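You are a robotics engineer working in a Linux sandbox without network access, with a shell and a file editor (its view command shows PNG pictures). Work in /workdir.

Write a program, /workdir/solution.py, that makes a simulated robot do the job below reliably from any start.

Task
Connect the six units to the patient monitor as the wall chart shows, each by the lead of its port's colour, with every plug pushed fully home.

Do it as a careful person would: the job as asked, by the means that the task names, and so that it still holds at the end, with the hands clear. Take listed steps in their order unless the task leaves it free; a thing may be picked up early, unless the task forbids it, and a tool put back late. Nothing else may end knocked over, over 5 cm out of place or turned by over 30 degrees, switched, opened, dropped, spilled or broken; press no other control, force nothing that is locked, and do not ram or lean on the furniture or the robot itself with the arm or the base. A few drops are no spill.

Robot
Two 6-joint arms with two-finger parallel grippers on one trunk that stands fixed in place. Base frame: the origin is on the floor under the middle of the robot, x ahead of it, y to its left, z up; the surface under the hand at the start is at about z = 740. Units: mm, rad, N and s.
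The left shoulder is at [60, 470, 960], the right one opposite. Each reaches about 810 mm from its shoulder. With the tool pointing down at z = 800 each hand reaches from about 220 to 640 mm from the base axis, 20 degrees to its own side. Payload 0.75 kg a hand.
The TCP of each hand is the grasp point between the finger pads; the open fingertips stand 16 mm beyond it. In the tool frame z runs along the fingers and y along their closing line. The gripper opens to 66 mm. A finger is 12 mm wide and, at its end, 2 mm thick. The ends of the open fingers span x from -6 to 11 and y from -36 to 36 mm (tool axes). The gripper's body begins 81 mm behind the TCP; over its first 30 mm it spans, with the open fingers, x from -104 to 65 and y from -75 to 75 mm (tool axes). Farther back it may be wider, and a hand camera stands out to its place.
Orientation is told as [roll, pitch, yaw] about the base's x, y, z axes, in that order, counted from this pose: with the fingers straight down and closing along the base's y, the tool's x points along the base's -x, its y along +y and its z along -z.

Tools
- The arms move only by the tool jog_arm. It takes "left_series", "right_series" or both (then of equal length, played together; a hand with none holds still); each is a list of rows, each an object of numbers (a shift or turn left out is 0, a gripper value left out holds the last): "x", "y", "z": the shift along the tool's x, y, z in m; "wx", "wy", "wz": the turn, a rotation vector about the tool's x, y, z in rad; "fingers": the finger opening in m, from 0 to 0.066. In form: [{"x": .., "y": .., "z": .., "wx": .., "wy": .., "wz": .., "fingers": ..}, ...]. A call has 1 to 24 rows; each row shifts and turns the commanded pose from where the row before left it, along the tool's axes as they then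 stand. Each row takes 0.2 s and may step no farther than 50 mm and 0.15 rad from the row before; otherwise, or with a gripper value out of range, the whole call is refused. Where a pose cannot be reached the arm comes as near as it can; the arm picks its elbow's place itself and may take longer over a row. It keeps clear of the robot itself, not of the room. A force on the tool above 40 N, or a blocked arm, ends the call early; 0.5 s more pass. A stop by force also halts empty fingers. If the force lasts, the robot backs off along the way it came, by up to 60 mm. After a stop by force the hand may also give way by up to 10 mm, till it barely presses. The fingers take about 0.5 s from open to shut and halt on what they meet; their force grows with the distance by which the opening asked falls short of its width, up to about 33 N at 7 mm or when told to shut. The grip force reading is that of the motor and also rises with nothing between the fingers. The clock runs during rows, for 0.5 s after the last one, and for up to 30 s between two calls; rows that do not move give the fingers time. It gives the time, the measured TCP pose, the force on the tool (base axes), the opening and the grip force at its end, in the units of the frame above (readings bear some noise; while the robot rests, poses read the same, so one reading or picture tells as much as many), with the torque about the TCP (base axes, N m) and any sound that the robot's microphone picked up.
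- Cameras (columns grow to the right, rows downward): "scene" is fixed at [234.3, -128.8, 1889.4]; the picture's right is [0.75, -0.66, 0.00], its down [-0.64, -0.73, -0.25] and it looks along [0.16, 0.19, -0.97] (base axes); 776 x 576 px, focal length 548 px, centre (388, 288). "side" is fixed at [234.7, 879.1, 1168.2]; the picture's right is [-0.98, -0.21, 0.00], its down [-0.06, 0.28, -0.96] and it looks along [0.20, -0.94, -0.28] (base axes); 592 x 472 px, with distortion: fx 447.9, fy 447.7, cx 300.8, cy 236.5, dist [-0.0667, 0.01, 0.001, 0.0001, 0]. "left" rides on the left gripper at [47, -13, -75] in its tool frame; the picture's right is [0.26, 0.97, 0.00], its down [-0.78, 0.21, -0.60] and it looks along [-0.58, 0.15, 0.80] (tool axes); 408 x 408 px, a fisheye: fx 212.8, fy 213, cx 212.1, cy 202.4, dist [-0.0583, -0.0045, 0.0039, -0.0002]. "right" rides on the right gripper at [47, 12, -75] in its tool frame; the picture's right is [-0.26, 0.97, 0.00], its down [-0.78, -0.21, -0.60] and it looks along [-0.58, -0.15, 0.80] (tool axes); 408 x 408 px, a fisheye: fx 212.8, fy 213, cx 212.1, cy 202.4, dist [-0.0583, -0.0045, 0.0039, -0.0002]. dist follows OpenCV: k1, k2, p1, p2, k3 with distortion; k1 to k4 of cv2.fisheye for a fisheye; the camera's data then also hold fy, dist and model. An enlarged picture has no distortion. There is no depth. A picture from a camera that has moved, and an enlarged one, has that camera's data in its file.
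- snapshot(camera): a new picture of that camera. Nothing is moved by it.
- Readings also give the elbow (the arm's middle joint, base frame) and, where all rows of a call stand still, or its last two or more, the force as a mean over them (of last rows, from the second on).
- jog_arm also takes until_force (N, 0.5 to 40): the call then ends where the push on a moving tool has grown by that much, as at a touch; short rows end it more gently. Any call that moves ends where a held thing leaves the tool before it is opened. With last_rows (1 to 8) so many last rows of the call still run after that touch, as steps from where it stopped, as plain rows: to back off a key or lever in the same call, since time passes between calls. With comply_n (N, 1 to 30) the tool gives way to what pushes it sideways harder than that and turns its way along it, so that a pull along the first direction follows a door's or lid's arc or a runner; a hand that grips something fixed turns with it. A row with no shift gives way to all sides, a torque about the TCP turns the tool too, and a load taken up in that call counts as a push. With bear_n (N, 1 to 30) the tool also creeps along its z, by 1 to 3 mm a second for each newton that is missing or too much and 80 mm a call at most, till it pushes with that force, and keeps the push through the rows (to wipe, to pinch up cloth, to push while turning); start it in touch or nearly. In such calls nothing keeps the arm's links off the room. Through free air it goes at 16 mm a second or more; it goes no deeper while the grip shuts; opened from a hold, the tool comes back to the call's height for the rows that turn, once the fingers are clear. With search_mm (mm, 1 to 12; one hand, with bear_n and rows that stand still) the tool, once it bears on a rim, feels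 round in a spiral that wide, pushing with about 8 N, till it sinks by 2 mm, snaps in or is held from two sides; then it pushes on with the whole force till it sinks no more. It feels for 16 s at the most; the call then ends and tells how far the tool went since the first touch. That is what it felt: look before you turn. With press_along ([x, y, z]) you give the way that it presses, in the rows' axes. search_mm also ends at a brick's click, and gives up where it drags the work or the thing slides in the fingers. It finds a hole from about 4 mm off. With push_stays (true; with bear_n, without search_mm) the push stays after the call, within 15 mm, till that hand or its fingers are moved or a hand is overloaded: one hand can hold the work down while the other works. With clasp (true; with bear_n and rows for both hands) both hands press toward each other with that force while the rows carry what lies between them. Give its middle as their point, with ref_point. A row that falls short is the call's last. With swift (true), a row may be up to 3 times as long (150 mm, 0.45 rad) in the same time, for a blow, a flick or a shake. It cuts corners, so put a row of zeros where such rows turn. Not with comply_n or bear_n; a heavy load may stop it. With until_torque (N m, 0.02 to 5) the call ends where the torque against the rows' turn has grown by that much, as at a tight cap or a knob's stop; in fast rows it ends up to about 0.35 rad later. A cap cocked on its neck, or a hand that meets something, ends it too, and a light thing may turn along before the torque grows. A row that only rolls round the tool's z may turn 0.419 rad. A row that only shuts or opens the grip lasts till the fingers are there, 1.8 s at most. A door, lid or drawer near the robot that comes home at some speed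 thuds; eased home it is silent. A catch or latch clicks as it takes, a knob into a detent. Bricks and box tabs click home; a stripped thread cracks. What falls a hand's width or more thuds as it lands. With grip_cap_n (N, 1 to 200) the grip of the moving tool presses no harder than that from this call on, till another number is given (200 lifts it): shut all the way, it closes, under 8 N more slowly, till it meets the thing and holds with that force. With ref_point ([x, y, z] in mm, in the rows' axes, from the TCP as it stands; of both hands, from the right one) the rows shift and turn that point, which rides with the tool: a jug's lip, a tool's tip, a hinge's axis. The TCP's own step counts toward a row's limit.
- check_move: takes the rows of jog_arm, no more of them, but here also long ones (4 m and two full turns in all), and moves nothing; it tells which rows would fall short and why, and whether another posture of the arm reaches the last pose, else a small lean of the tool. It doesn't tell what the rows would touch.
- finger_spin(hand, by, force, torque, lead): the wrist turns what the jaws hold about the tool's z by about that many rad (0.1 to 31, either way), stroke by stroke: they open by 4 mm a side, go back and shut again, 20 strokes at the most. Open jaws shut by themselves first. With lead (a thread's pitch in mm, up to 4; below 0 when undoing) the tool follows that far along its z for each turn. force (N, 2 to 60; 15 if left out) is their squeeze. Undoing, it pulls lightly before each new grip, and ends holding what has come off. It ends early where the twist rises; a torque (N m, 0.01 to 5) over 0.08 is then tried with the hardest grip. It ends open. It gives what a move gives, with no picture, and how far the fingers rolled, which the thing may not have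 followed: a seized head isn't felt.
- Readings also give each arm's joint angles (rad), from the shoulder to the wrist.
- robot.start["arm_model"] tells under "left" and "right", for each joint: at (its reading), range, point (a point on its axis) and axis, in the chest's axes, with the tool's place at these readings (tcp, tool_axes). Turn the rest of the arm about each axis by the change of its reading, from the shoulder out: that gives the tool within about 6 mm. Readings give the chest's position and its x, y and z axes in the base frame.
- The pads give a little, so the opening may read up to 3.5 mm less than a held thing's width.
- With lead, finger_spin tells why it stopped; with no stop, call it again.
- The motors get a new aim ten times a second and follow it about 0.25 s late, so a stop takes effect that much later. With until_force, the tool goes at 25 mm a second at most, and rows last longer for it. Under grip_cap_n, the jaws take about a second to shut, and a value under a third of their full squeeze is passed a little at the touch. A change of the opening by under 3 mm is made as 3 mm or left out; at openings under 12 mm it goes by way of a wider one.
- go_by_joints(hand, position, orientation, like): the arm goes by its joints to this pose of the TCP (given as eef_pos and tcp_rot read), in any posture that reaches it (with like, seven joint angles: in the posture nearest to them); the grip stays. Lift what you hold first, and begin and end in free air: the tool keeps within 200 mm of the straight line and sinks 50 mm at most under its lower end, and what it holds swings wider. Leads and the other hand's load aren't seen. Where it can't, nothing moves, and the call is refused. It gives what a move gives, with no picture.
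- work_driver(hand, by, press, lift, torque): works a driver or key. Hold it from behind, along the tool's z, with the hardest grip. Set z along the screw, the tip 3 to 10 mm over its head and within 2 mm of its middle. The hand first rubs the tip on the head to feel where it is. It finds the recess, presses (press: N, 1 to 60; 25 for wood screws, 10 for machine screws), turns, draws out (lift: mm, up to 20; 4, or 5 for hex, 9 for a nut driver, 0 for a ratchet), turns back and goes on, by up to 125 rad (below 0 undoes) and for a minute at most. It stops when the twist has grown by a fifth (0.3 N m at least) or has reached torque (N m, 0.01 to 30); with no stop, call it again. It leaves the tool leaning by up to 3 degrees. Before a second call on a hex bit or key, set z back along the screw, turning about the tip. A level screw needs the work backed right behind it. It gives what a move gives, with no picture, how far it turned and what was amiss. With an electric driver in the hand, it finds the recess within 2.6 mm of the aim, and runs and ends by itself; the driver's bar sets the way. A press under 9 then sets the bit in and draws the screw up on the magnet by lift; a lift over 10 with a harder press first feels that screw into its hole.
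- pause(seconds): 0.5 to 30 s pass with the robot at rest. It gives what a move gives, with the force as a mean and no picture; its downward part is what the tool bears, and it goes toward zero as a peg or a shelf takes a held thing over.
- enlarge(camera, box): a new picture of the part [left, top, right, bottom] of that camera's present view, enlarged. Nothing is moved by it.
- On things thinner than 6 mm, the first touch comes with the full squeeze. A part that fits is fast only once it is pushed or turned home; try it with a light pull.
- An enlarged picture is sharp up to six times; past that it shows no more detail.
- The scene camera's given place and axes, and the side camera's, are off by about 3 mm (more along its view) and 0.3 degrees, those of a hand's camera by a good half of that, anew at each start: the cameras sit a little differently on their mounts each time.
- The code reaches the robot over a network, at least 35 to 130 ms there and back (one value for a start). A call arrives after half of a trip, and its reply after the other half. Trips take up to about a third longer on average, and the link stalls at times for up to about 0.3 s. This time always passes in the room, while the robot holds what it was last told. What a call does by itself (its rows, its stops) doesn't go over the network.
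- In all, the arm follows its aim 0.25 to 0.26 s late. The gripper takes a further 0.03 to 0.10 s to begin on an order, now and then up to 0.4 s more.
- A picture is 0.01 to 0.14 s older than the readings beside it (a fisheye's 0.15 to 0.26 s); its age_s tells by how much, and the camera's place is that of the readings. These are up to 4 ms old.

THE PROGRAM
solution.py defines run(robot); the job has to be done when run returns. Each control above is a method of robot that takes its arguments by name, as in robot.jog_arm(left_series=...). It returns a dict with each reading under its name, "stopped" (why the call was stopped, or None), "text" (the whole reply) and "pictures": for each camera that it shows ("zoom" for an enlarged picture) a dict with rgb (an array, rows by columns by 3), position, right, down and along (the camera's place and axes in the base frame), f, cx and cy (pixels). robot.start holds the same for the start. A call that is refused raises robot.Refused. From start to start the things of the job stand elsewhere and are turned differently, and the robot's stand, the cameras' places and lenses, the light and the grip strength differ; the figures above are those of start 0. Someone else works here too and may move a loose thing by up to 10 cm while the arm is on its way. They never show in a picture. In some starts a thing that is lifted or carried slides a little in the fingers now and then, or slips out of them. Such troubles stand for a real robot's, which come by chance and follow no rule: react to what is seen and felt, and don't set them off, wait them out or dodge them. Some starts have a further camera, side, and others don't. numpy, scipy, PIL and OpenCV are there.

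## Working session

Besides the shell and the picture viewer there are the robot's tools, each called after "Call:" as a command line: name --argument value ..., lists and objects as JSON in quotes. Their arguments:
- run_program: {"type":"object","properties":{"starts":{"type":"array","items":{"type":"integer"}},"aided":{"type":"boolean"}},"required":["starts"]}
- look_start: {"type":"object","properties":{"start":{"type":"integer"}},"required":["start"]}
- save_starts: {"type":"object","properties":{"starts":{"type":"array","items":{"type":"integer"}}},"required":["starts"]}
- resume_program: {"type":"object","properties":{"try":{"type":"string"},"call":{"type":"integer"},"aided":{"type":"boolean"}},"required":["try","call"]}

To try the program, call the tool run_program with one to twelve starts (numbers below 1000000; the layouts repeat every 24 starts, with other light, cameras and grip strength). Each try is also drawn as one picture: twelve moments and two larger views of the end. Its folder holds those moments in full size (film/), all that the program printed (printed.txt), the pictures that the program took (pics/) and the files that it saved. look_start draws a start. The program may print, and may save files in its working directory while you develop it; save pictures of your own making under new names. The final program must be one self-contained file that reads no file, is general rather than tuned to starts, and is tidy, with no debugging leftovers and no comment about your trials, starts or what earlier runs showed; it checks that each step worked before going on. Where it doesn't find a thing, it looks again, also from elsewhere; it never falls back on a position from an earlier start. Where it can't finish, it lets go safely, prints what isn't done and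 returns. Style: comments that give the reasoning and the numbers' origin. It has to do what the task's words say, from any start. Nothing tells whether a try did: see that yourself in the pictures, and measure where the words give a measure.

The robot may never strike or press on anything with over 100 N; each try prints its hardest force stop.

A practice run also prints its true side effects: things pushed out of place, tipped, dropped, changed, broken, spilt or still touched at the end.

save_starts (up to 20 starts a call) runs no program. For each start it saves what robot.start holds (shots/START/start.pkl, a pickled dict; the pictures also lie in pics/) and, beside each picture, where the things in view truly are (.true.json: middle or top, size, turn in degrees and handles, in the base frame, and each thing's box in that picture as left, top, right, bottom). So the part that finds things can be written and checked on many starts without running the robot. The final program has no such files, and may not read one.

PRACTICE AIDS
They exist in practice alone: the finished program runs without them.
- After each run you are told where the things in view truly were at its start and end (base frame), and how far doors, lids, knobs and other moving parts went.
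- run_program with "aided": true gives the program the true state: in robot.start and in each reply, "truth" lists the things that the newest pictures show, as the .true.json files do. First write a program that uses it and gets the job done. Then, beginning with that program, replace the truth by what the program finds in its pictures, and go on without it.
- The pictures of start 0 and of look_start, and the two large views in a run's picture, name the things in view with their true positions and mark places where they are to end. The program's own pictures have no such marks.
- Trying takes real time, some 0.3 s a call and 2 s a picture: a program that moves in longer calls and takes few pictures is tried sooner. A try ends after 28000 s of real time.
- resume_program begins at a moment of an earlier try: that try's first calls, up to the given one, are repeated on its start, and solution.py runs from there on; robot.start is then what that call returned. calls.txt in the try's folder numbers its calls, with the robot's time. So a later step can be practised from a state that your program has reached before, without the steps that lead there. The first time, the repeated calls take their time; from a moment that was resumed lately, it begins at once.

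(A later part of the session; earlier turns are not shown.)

View /workdir/v/a.png

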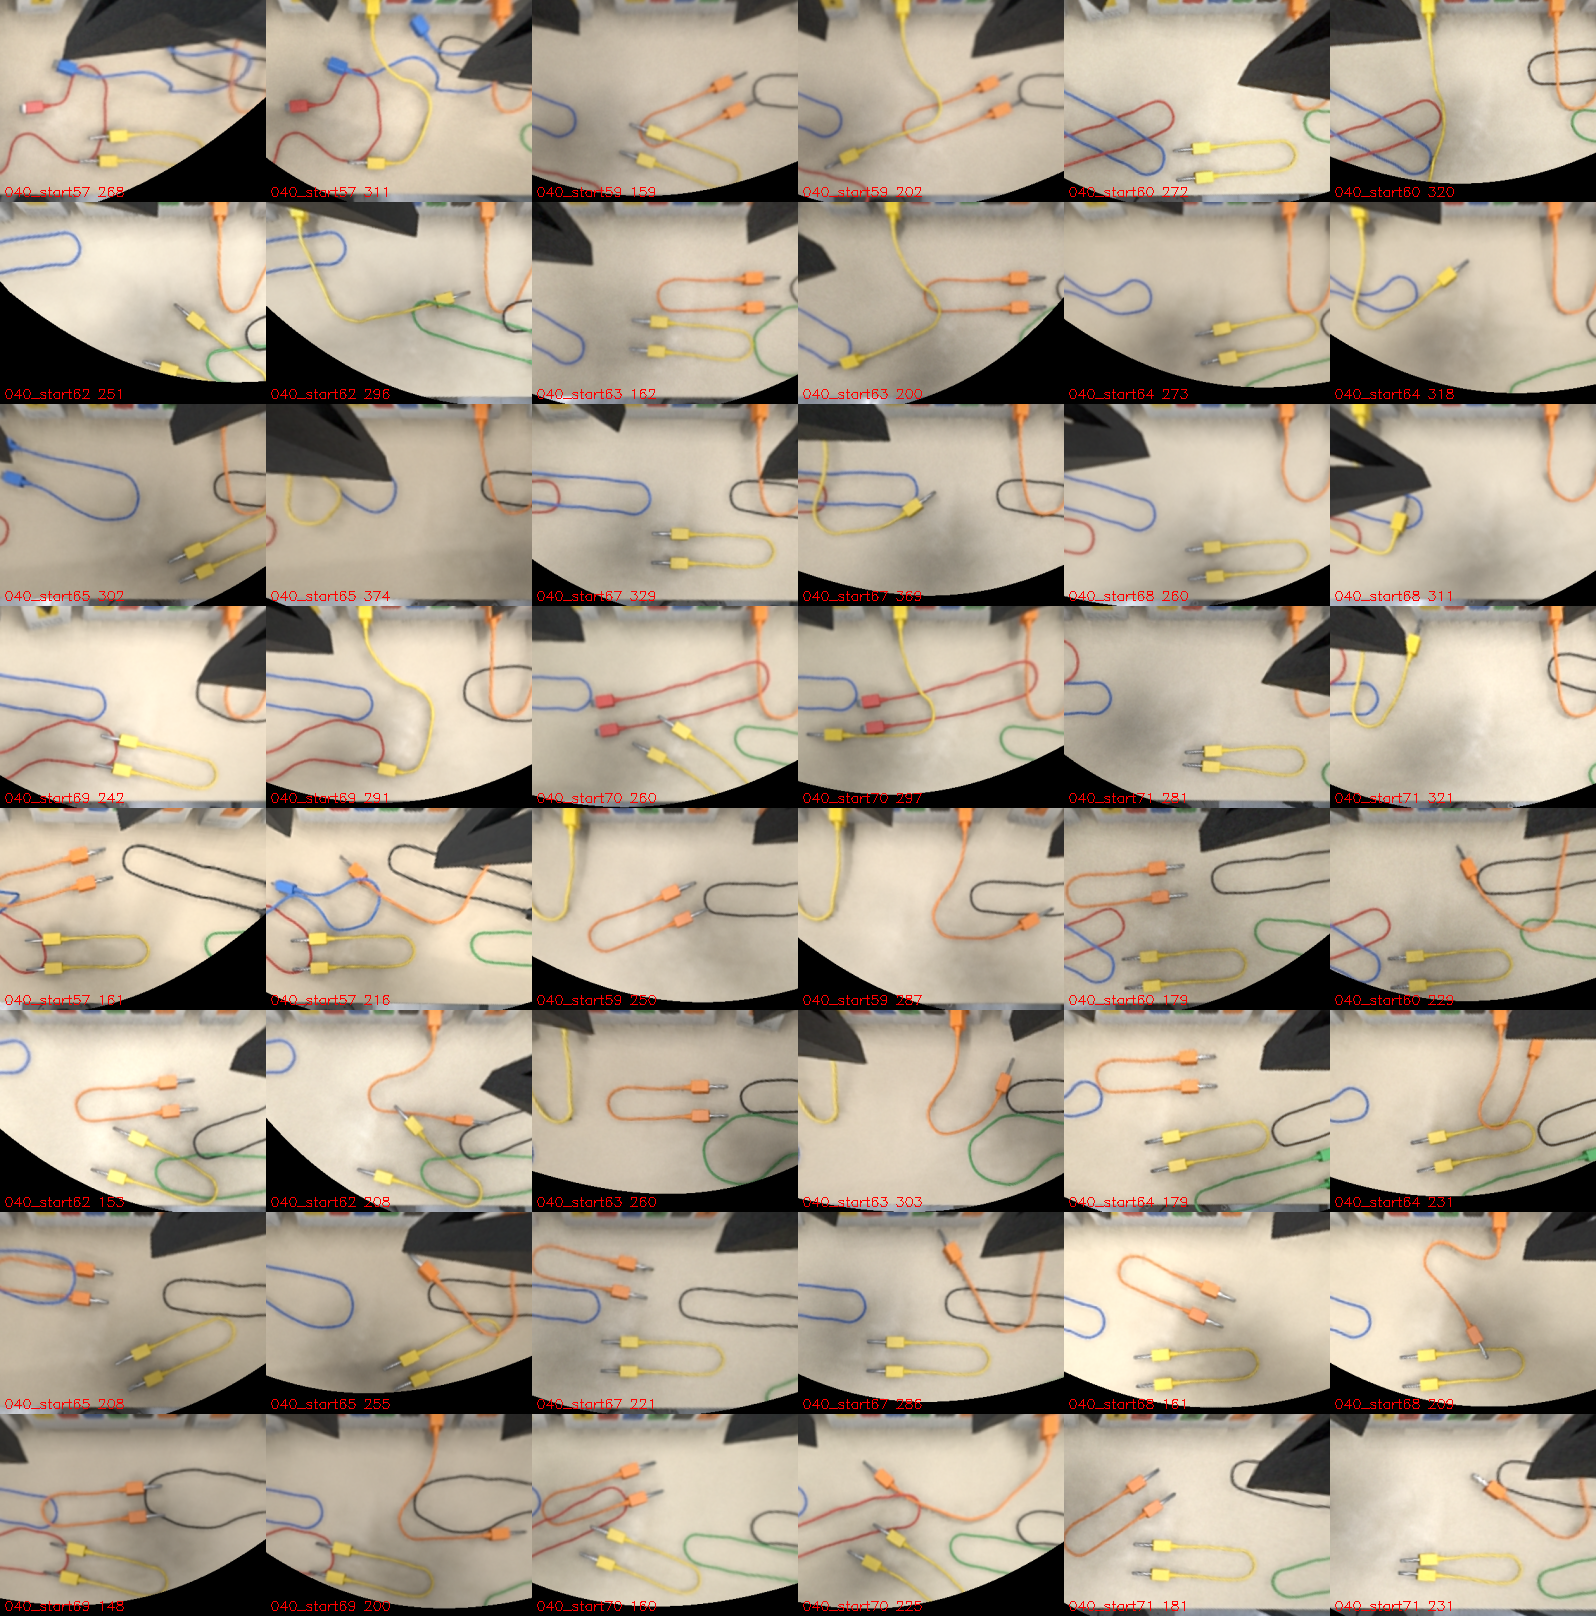

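```bash
cd /workdir && ls && wc -l src/*.py && cat src/m7_job.py
```

```text
an.py
an2.py
an3.py
arm.py
ba.py
base.py
build.py
dbg.py
e.py
ed.py
exp
expbase.py
g1.py
lay.py
mont.py
near.py
ns.sh
nt.sh
old
pics
plan_view.py
plot.py
pv.py
rec.py
replay.py
runs
shots
show.py
solution.py
src
src_030
src_033
src_036
src_039
src_040
start0
strip.py
surveys.py
sv.py
t1.py
t10.py
t11.py
t12.py
t13.py
t14.py
t15.py
t16.py
t17.py
t18.py
t19.py
t2.py
t20.py
t21.py
t22.py
t23.py
t24.py
t25.py
t26.py
t27.py
t28.py
t29.py
t3.py
t30.py
t31.py
t32.py
t33.py
t34.py
t35.py
t36.py
t4.py
t5.py
t6.py
t7.py
t8.py
t9.py
tr.py
v
vis.py
   187 src/m1_geom.py
   461 src/m2_vision.py
   237 src/m3_arm.py
   141 src/m4_room.py
   275 src/m5_scene.py
   398 src/m6_ways.py
   497 src/m7_job.py
  2196 total
from m6_ways import *

# ---------------------------------------------------------------- the job
USUAL_ORDER = 'orange', 'yellow', 'blue', 'red', 'black', 'green'  # on each side, from the units towards the robot
AIMS = ((0, 0), (0, 0), (0, 1.5), (0, -1.5))  # mm off the port's middle, try by try
# A tip that has found its hole slides in by 4 mm before its catch resists; the green one by 8, a jack by 12.
FOUND = {'yellow': 6., 'red': 2., 'blue': 2., 'green': 4., 'black': 2., 'orange': 6.}


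class Askew(Trouble):
    """The plug sits in the fingers so that it cannot go on."""


def fuse(T, cov, fit):
    """The belief (T, cov) after a fit that started from it."""
    info, pull = fit.evidence()
    cov = np.linalg.inv(np.linalg.inv(cov) + info)
    return nudge(T, cov @ (pull + info @ offset(T, fit.pose))), cov


def close(A, B, shift, angle):
    d = offset(A, B)
    return norm(d[:3]) < shift and norm(d[3:]) < angle


def between_pads(held):
    """The pads centre a plug and turn it along themselves."""
    axis = held[:3, 0]
    return frame(turn(np.cross(axis, unit(axis * [1, 0, 1]))) @ held[:3, :3], held[:3, 3] * [1, 0, 1])


def crowded(view, plug):
    """Whether something lies where the fingertips shut on a plug: things have sharp edges, shadows have not."""
    P = apply(level(plug), lattice(np.r_[-9:8], np.r_[-21:-11, 12:22], [-4]).reshape(17, 2, 10, 3))
    light = np.log(view.sample(view.project(P), cv2.blur(view.rgb, (3, 3))) + 15)
    steps = np.hypot(light[2:, :, 1:-1] - light[:-2, :, 1:-1], light[1:-1, :, 2:] - light[1:-1, :, :-2]).max(-1)
    steps *= crosses_box(apply(inv(plug), view.eye), apply(inv(plug), P[1:-1, :, 1:-1]), [0, 0, 0], BODY + 2) > 1
    note('beside', np.sort(steps.ravel())[-10].round(2))  # DEV
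    return (steps > .5).sum() >= 10


class Job(Leads):
    def __init__(self, robot):
        super().__init__(robot)
        self.task = None    # (colour, device) of the plug in hand
        self.target = None  # the pose of the plug that is being gone for
        self.proud = set()  # plugs that are in, but stand off their plates

    def insist(self, step, *arguments):
        return any(self.attempt(step, *arguments) for _ in range(3))

    def prepare(self):
        """Whether both arms could be calibrated on the monitor; the units are then looked for."""
        for arm in self.arms:
            self.insist(arm.command, PARK)
        if not all(self.insist(self.calibrate, arm) for arm in self.arms):
            return False
        for side in (-1, 1, -1, 1):
            self.attempt(self.find_units, side)
        self.colours = [colour for colour in COLOURS if colour in self.devices]
        save(self)  # DEV
        return True

    def back_up_devices(self):
        """Of the units on one side, those that stand farthest out go first, as they are in the way of the others."""
        for _ in range(2):
            if self.attempt(self.back_up_monitor):
                break
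            self.attempt(self.find_device, 'blue', 'monitor')
        self.backed = self.devices['monitor']
        for colour in sorted(self.colours, key=lambda colour: (self.devices[colour][1, 3] * self.busy.side < 0,
                                                               -self.slack(colour))):
            note('slack', colour, '%.0f' % self.slack(colour))  # DEV
            if self.slack(colour) > 8:
                self.attempt(self.back_up, colour)

    def find_leads(self):
        fits = {colour: [] for colour in COLOURS}
        for y in self.busy.side * np.array([440, 240, 0, -240, -440]):
            self.overlook(y)
            for colour in COLOURS:
                self.spot_plugs(colour, fits[colour])
        if self.runs_into_unit('black'):
            self.draped.add('black')

    def draw_off(self, colour):
        """A loop that lies on top of a unit hangs across its port, and would catch on its corner."""
        save(self)  # DEV
        self.locate(colour)
        plug, way = self.way_off(colour)
        note('ROUND', colour, 'off', eul(plug).round(), way.arm.hand, np.round(way.grip), eul(way.spot)[[0, 1, 5]].round())  # DEV
        self.task = colour, 'monitor'
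        self.grasp(colour, self.hover(colour, plug, way), way)
        self.deliver(*self.task, way)
        self.attempt(self.locate, colour)

    def sort_leads(self):
        """Puts the leads in the order that disturbs the others least: a lead drags the plugs that lie in its loop, and
        its cable comes to hang over those that lie between it and its ports. One that was drawn off a unit lies on top.

        Else the short leads go first, as they end up inside the arcs of the long ones; then the side whose arm is
        farther from the monitor, as its plugs may have to be laid out for the other arm.
        """
        def within(corners, other):
            return sum(ramp(depth_in(corners, T), -25, 0) for T in self.loose[other]) if corners else 0

        harm, far_side = {}, -np.sign(apply(self.bench, [-155, 0, 0])[1])
        for colour, other in itertools.permutations(self.colours, 2):
            length = 150 if colour in SHORT else 250  # of the lead, laid double
            loop = [apply(T, [x, 0, 0]) for T in self.loose[colour] for x in (0, -length)]
            below = other in self.draped and colour not in SHORT and self.side(colour) == self.side(other)
            harm[colour, other] = within(loop + self.arc(colour), other) + within(loop, other) + 1.5 * below
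        note('harm', {a[:3] + '>' + b[:3]: round(float(h), 1) for (a, b), h in harm.items() if h})  # DEV
        usual = sorted(self.colours, key=lambda c: (c not in SHORT and self.side(c) != far_side, USUAL_ORDER.index(c)))
        self.colours = min(itertools.permutations(usual),
                           key=lambda order: round(sum(harm[pair] for pair in itertools.combinations(order, 2)), 1))
        note('ORDER', self.colours)  # DEV

    def hover(self, colour, plug, way):
        """Goes over a plug and gives its pose as seen from there; a look from straight above cannot tell its roll."""
        self.travel(way.arm, way.q, opening=way.grip.opening(plug))
        fit = fit_loose(way.arm.view(plug[:3, 3], 40), colour, plug, self.behind_seats)
        note('standoff', fit.hits, '%.2f' % fit.share, eul(inv(plug) @ fit.pose).round(1), eul(fit.pose).round())  # DEV
        if fit.share < .5 or fit.hits < 45:
            raise Trouble(f'the {colour} plug is no longer where it was')
        return fit

    def grasp(self, colour, fit, way):
        arm, grip = way.arm, way.grip
        plug, cov = fuse(fit.pose, spread(3, 3, 2, .1, .1, .1), fit)
        if crowded(fit.view, plug):
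            grip = grip._replace(clear=max(grip.clear, OVER_CABLE))
        arm.glide(shifted(grip.pose(plug, self.table), 14 * grip.leaning(plug)[:3, 2]), rest=2, fingers=grip.opening(plug))
        fit = Fit(arm.view(plug[:3, 3], 26), plug, cov + spread(.7, .7, .7, .015, .015, .015), plug_model(colour))
        note('near', fit.hits, '%.2f' % fit.share, eul(inv(plug) @ fit.pose).round(1), eul(fit.pose).round(1))  # DEV
        self.shut_on(arm, colour, fit.pose if fit.share > .5 else plug, grip)
        self.loose[colour] = [T for T in self.loose[colour] if norm((T - plug)[:3, 3]) > 15]

    def reach_down(self, arm, tool):
        for _ in range(2):
            arm.creep(tool)
            if close(arm.pose, tool, 1.3, .03):
                return
            if arm.pose[2, 3] > tool[2, 3] + 6:
                raise Trouble('something lies under the fingers')

    def shut_on(self, arm, colour, plug, grip):
        """The pads give by 1 to 1.4 mm; less means that a cable is pinched too, and the plug is taken higher up. A body
        that is taken over its corners may roll onto its faces."""
        self.reach_down(arm, grip.pose(plug, self.table))
        held = between_pads(inv(arm.pose) @ plug)
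        arm.grip(0)
        note('shut', arm.opening, 'of %.1f' % grip.width, grip.clear)  # DEV
        if arm.opening > grip.width - .85 and grip.clear < OVER_CABLE:
            arm.grip(grip.width + 5)
            return self.shut_on(arm, colour, plug, grip._replace(clear=OVER_CABLE))
        if not (11.5 if grip.across else 15.5) < arm.opening < grip.width:
            raise Trouble(f'the fingers shut on {arm.opening:.0f} mm, not on the {colour} plug alone')
        arm.held = held

    def inspect(self, arm, colour):
        """Sees how the plug now sits in the fingers; gives whether that is much as it was."""
        view, before = arm.view(apply(arm.pose, arm.held[:3, 3]), 28), arm.held
        rolls = [0] if close(before, squared(before, 0), 1, .06) else np.radians([0, -12, 12, -24, 24, -36, 36])
        fit = max((fit_held(view, colour, rolled(before, roll)) for roll in rolls), key=lambda fit: fit.share)
        note('in hand', fit.hits, '%.2f' % fit.share, eul(inv(arm.held) @ inv(view.tool) @ fit.pose).round(1), arm.opening)  # DEV
        if arm.opening < 11 or fit.share < .6:
            raise Trouble(f'the {colour} plug is not seen in the fingers')
        arm.held = inv(view.tool) @ fit.pose
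        return close(before, arm.held, 3, .05)

    def carry(self, arm, colour, options):
        """Takes the first of the options for carry_path that is free, and gives the last pose of it. The plug never
        sits quite as planned, so the way may come 3 mm closer to things than the plan did."""
        for option, leeway in itertools.product(options, (0, 3)):
            path = self.carry_path(arm, colour, arm.q, *option, leeway)
            if path:
                arm.swing(path, stride=30, rest=3)
                return option[2][-1]
        raise Askew(f'no free way for the {colour} plug')

    def let_go(self, arm):
        arm.relax()
        arm.grip(max(RELEASE_OPENING, min(arm.opening + 6, 40)))
        arm.held = None
        ways_out = [raised(along(arm.pose, 0, 0, -back), up) for back, up in ((25, 25), (45, 0), (0, 40))]
        free = self.free(arm, 0, [arm.q])
        arm.glide(max(ways_out, key=lambda T: bool(path := arm.follow(arm.q, [T])) and free(np.array(path)).all()), rest=2)

    def set_down(self, colour, name, way):
        """Sets a held plug on the way's spot. There it is let go, or the hand pivots on it: in a grip of 3 N it cannot
        spring away, yet the table keeps it level. If it has tipped up all the same, the hand would meet the monitor, so
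        the fingers open just enough for it to drop flat."""
        arm = way.arm
        held, goal, onward = self.landing(arm.held, way.spot)
        arm.glide(self.carry(arm, colour, [(held, goal, onward)]) @ inv(held), rest=2)
        if not way.then:
            self.loose[colour].append(way.spot)
            return self.let_go(arm)
        plug = upright([*(arm.pose @ held)[:2, 3], self.table + BODY[2]], yaw_of(arm.pose @ held))
        tool = way.then.pose(plug, self.table)
        tool = shifted(tool, plug[:3, 0] * (apply(arm.pose - tool, PAD) @ plug[:3, 0]))
        arm.grip(0, 3)
        arm.glide(raised(tool, 2))
        self.reach_down(arm, tool)
        arm.held = between_pads(inv(arm.pose) @ plug)
        note('pivoted', arm.opening, arm.reply[arm.hand + '_gripper_force'], eul(inv(tool) @ arm.pose).round(1))  # DEV
        arm.grip(0)
        self.inspect(arm, colour)
        if name == 'monitor' and (arm.pose @ arm.held)[2, 0] > .06:
            note('RESEAT')  # DEV
            arm.grip(way.then.width + 4)
            self.shut_on(arm, colour, plug, way.then)

    def tug(self, colour):
        """Draws a plug that cannot be found or grasped onto the open table by its cable. One that is not seen at all
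        is taken to lie beyond the stretch of cable that is farthest from the other end."""
        ends = self.seats(colour) + self.loose[colour] or [self.port(colour, colour)]
        plug = self.target
        strands = self.strands(colour, (ends[-1] if plug is None else plug)[:3, 3])
        if plug is None and strands:
            last = max(strands, key=lambda T: norm((T - ends[0])[:3, 3]) - T[0, 3])
            plug = shifted(last, 50 * unit((last - ends[0])[:3, 3] * [1, 1, 0]))
        strand, way = self.way_by_cable(colour, self.floor() if plug is None else plug, strands)
        note('TUG', colour, eul(plug).round(), eul(strand).round(), way.arm.hand, np.round(way.grip), eul(way.spot).round())  # DEV
        arm, move = way.arm, (way.spot - strand)[:3, 3]
        self.travel(arm, way.q, opening=22)
        for height in (20, 8):
            middle = raised(strand, 2.5 - BODY[2])[:3, 3]
            seen = [apply(inv(strand), T[:3, 3]) for T in find_shapes(arm.view(middle, 35), CABLE_SHAPE, colour, middle, 40, self.hidden)
                    if abs(T[:3, 0] @ strand[:3, 0]) > .8]
            if seen:
                strand = along(strand, 0, min(seen, key=norm)[1])
            elif height == 20:
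                raise Trouble(f'the {colour} cable is no longer where it was')
            arm.glide(raised(way.grip.pose(strand, self.table), height), rest=2)
        self.reach_down(arm, raised(way.grip.pose(strand, self.table), -1.5))
        arm.grip(0)
        note('cable', arm.opening)  # DEV
        held, goal, onward = self.landing(inv(arm.pose) @ strand, shifted(strand, move))
        arm.glide(raised(arm.pose, LIFT))
        arm.glide(raised(self.carry(arm, colour, [(held, goal, onward)]) @ inv(held), 6), rest=2)
        self.let_go(arm)

    def sight_port(self, arm, colour, name):
        def covered(view, P):
            T = inv(view.tool @ arm.held)
            return self.behind_seats(view, P) | (crosses_box(apply(T, view.eye), apply(T, P), [0, 0, 0], BODY + 1) < 1)
        for side, up in ((0, 0), (18, 10), (0, 25), (-36, 0)):  # plug, finger or cable may hide the plate
            if side or up:
                arm.glide(raised(along(arm.pose, 0, arm.side * side), up), rest=3)
            view = arm.view(self.port(colour, name)[:3, 3], 60 if name == 'monitor' else 40)
            if self.sight(view, colour, name, 30, covered):
                return
        raise Trouble(f'the {colour} port of the {label(name)} was not seen')

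    def press(self, push, colour, name):
        """Pushes a plug in, harder whenever it stalls, until it snaps, the device slides aside or the hand is about to
        touch the monitor. Gives whether its tip found the hole."""
        # A unit that stands askew bears on the rail by one corner; a push towards that corner does not turn it.
        skew = wrap(yaw_of(push.line) - yaw_of(self.bench)) * (name != 'monitor')
        slant = -HALF_WIDTH / DEPTH * np.sign(skew) * ramp(abs(skew), .02, .06)
        note('skew %.1f' % np.degrees(skew))  # DEV
        arm, force, length = push.arm, 2, 4
        monitor = [box(self.devices['monitor'], *MONITOR, 0)]
        while force < 36 and push.tip[0] < 100 and clearance(arm, arm.q, monitor, arm.opening)[0] > .5:
            try:  # the lead for the next step presses too, and the robot stops at a reading of 40 N
                made = push.step(length if norm(arm.force) < 28 else .5, force, slant)
            except Trouble:
                break
            if arm.snapped or norm(arm.force) > 37:
                break
            if made < 1.2 and force > 2 and push.tip[0] < FOUND[colour] + (force > 15):
                return False
            if abs(push.tip[1]) > 6 and push.tip[0] > FOUND[colour] + 2:
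                break
            force, length = (force + (5 if force < 15 else 3), 1.5) if made < 1.5 else (force, 4 if force < 12 else 1.5)
        return True

    def leave(self, push, colour, name):
        """Lets go of a plug in its port; a tip that went deeper than it is long has slid the device."""
        self.devices[name] = along(self.devices[name], max(0, push.tip[0] - TIP[colour] - 1.5))
        self.home.add((colour, name))
        (self.proud.discard if push.arm.snapped else self.proud.add)((colour, name))
        self.let_go(push.arm)

    def plug_in(self, arm, colour, name):
        for aim in AIMS:
            for _ in range(3):
                seat = self.carry(arm, colour, self.approaches(arm, arm.held, colour, name))
                if self.inspect(arm, colour):
                    break
            else:
                raise Askew(f'the {colour} plug keeps slipping')
            self.sight_port(arm, colour, name)
            save(self)  # DEV
            nose = along(for_port(colour, arm.held), BODY[0] + TIP[colour])
            push = Push(arm, nose, rolled(along(self.port(colour, name), 0, *aim), roll_of(seat)))
            push.line_up((GAP, 19, 14, 10, 6, 2))
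            entered = self.press(push, colour, name)
            note('HOME' if arm.snapped else 'STUCK' if entered else 'MISSED', colour, name, push.tip.round(1), 'roll %.0f' % np.degrees(roll_of(seat)))  # DEV
            if entered:  # pulling back now would drag the device along
                self.leave(push, colour, name)
                return arm.snapped or self.check(colour, name)
            arm.view(apply(arm.pose, arm.held[:3, 3]), 40)  # DEV
            push.withdraw(GAP)
        raise Trouble(f'the {colour} plug did not go into the {label(name)}')

    def check(self, colour, name):
        """Looks whether a plug sits against its plate. One that has not snapped in, or stands off in two looks, is
        pushed again; one whose colour is missing in two looks is no longer counted."""
        key, gone, off, pushes = (colour, name), 0, 0, 0
        for look in range(7):
            view = self.find_device(colour, name, (0, 60, -60)[look % 3])
            seat = along(self.port(colour, name), -BODY[0])
            fit = fit_seated(view, colour, seat)
            gap = -offset(seat, fit.pose)[0]
            body = view.cover(apply(fit.pose, lattice((-12, -9, -6, -3), (-5, 0, 5), [0])), colour, .75).mean()
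            note('CHECK', colour, name, fit.hits, '%.2f' % fit.share, eul(inv(seat) @ fit.pose).round(1), '%.2f' % body)  # DEV
            if fit.share < .55:
                gone += body < .3
                if gone == 2:
                    return self.home.discard(key)
            elif gap < 1.4 and (pushes or key not in self.proud):
                return self.proud.discard(key)
            elif pushes == 2:
                return
            elif (off := off + 1) > 1 or key in self.proud:
                self.proud.add(key)
                self.push_again(colour, name, fit, pushes)
                off, pushes = 0, pushes + 1

    def push_again(self, colour, name, fit, second):
        """The arm whose shoulder is nearer the port's axis pushes straighter, so it has the first try. A hand that
        cannot lean with a rolled plug takes it over its corners."""
        self.task, roll = (colour, name), np.degrees(roll_of(fit.pose))
        square = min((0, 90, -90), key=lambda across: abs(roll + across)) if colour in ROUND else 0
        grips = [Grip(tilt, False, square - share * (roll + square), OVER_CABLE)
                 for share in (0, .5, 1) for tilt in (45, 52)]
        arms = sorted(self.arms, key=lambda arm: abs(apply(inv(level(fit.pose)), SHOULDER[arm.hand])[1]), reverse=second)
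        ways = [way for arm in arms for way, _ in self.grasps(fit.pose, grips, [arm])]
        if not ways:
            raise Trouble(f'the {colour} plug in the {label(name)} cannot be reached')
        arm, grip = ways[0].arm, ways[0].grip
        self.travel(arm, ways[0].q, opening=grip.opening(fit.pose))
        plug = Fit(arm.view(fit.pose[:3, 3], 35), fit.pose, spread(1.5, 1.5, 1.5, .05, .01, .01), plug_model(colour, True)).pose
        arm.glide(shifted(grip.pose(plug, self.table), 12 * grip.leaning(plug)[:3, 2]), rest=2)
        self.shut_on(arm, colour, plug, grip)
        nose = along(arm.held, BODY[0] + TIP[colour])
        tip = arm.pose @ nose
        push = Push(arm, nose, along(tip, -offset(self.port(colour, name), tip)[0]))
        self.press(push, colour, name)
        note('AGAIN', 'home' if arm.snapped else 'stuck')  # DEV
        self.leave(push, colour, name)

    def pairs(self, colour, plugs):
        """(plug, device) in the order to be tried. A lead lies as a U and ends as one, so the left plug belongs in
        the left port. The monitor comes first, unless the lead lies well beyond it, away from its unit: the other plug
        then trails on the side of its own port, and the two strands never cross."""
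        monitor_is_left = self.devices['monitor'][1, 3] > self.devices[colour][1, 3]
        outward = np.mean([offset(self.port(colour, 'monitor'), T)[1] for T in plugs]) * (-1 if monitor_is_left else 1)
        names, order = [name for name in ('monitor', colour) if (colour, name) not in self.home], 1 if outward > -70 else -1
        if len(plugs) < 2:
            return [(plugs[0], name) for name in names][::order]
        a, b = plugs
        lies_as_u = norm((a - b)[:3, 3]) < 100 and a[:3, 0] @ b[:3, 0] > 0
        a_is_left = np.cross((a + b)[:3, 0], (a - b)[:3, 3])[2] > 0 if lies_as_u else a[1, 3] > b[1, 3]
        return list(zip(plugs if a_is_left == monitor_is_left else plugs[::-1], names))[::order]

    def way_down(self, arm, colour, name, pivot):
        arguments = colour, arm.pose @ arm.held, name, [(Way(arm, None, None), arm.held, arm.q)]
        return pivot and self.way_by_pivot(*arguments) or self.way_by_release(*arguments)

    def deliver(self, colour, name, way):
        """Takes a plug that has just been grasped along its way. One that the cable twists in the fingers is set down
        and gripped anew."""
        arm = way.arm
        height = 45 if self.seats(colour) or colour not in SHORT else LIFT
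        arm.glide(raised(arm.pose, height if way.spot is None else LIFT))
        for _ in range(3):
            try:
                if way.spot is not None:
                    self.set_down(colour, name, way)
                    if not way.then:
                        return
                    arm.glide(raised(arm.pose, height))
                return self.plug_in(arm, colour, name)
            except Askew:
                way = self.way_down(arm, colour, name, apply(inv(arm.held), PAD)[0] < 4)  # pivoting mends no slide
                note('ASKEW', way and eul(way.spot).round())  # DEV
                if not way:
                    break
        raise Trouble(f'the {colour} plug sits askew in the fingers')

    def connect(self, colour):
        """Takes one of a lead's plugs to its port; or, where it cannot go there as it lies, to a better spot."""
        self.target = None
        self.settle(colour, colour)
        pairs = self.pairs(colour, self.locate(colour))
        for plug, name in pairs:
            self.task = colour, name
            for _ in range(3):
                self.target, way = plug, self.way(colour, plug, name)
                if not way:
                    break
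                note('WAY' if way.spot is None else 'ROUND', colour, name, eul(plug).round(), way.arm.hand, np.round(way.grip), '' if way.spot is None else eul(way.spot)[[0, 1, 5]].round(), 'pivot' * bool(way.then))  # DEV
                fit = self.hover(colour, plug, way)
                if close(plug, fit.pose, 10, .17):
                    self.grasp(colour, fit, way)
                    return self.deliver(colour, name, way)
                plug = fit.pose
        self.target = pairs[0][0]
        raise Trouble(f'the {colour} plug lies out of reach')

    def recover(self):
        """Frees the hand after trouble: a plug that is still held is laid on the open table."""
        arm = self.busy or self.arms[0]
        arm.relax()
        if arm.held is not None and arm.opening > 11:
            colour, name = self.task
            tip = apply(inv(self.port(colour, name)) @ arm.pose @ arm.held, [BODY[0] + TIP[colour], 0, 0])
            if tip[0] > FOUND[colour] + 2 and norm(tip[1:]) < 8:
                self.home.add(self.task)
                self.proud.add(self.task)
                self.let_go(arm)
                return self.check(colour, name)
            arm.grip(0)
            way = self.way_down(arm, colour, name, False) or next((
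                Way(arm, None, None, spot) for spot, _ in self.spots(colour, arm.pose @ arm.held, name)
                if self.carry_path(arm, colour, arm.q, *self.landing(arm.held, spot), 3)), None)
            if way:
                return self.set_down(colour, name, way)
        if arm.pose[2, 3] < self.table + 60 or arm.opening < 20:
            self.let_go(arm)

    def attempt(self, step, *arguments):
        """Whether a step went through; if not, the hand is freed."""
        try:
            step(*arguments)
            return True
        except Trouble as trouble:
            trouble_seen(self, trouble)  # DEV
        for _ in range(3):
            try:
                self.recover()
                break
            except Trouble as further:
                note('FURTHER', further)  # DEV
        return False

    def connect_lead(self, colour):
        """Two troubles in a row mean that the plug lies badly, so it is then drawn elsewhere by its cable."""
        troubles = 0
        for _ in range(9):
            if len(self.seats(colour)) == 2:
                return
            save(self)  # DEV
            troubles = 0 if self.attempt(self.connect, colour) else troubles + 1
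            if troubles >= 2 and len(self.seats(colour)) < 2:
                save(self)  # DEV
                self.attempt(self.tug, colour)
            if troubles:
                self.attempt(self.settle, colour, 'monitor')

    def connect_all(self):
        """A lead may catch on one that is in already, so at the end every plug is looked at once more."""
        for _ in range(3):
            for colour in self.colours:
                self.connect_lead(colour)
            save(self)  # DEV
            self.attempt(self.settle, 'blue', 'monitor')
            for key in sorted(self.home, key=lambda key: -self.busy.side * self.port(*key)[1, 3]):
                self.attempt(self.check, *key)
            if len(self.home - self.proud) == 2 * len(self.colours):
                return

    def finish(self):
        for arm in sorted(self.arms, key=lambda arm: arm is not self.busy):
            if arm.held is not None:
                self.attempt(self.let_go, arm)
            self.insist(self.travel, arm, PARK)
        for colour in COLOURS:
            for name in ('monitor', colour):
                if (colour, name) not in self.home - self.proud:
                    print(f'Not done: the {colour} lead is not home in the {label(name)}.')


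def run(robot):
    job = Job(robot)
    if job.prepare():
        job.insist(job.find_leads)
        for colour in sorted(job.draped.intersection(job.colours)):
            job.insist(job.draw_off, colour)
        job.back_up_devices()
        job.sort_leads()
        job.connect_all()
    job.finish()
```

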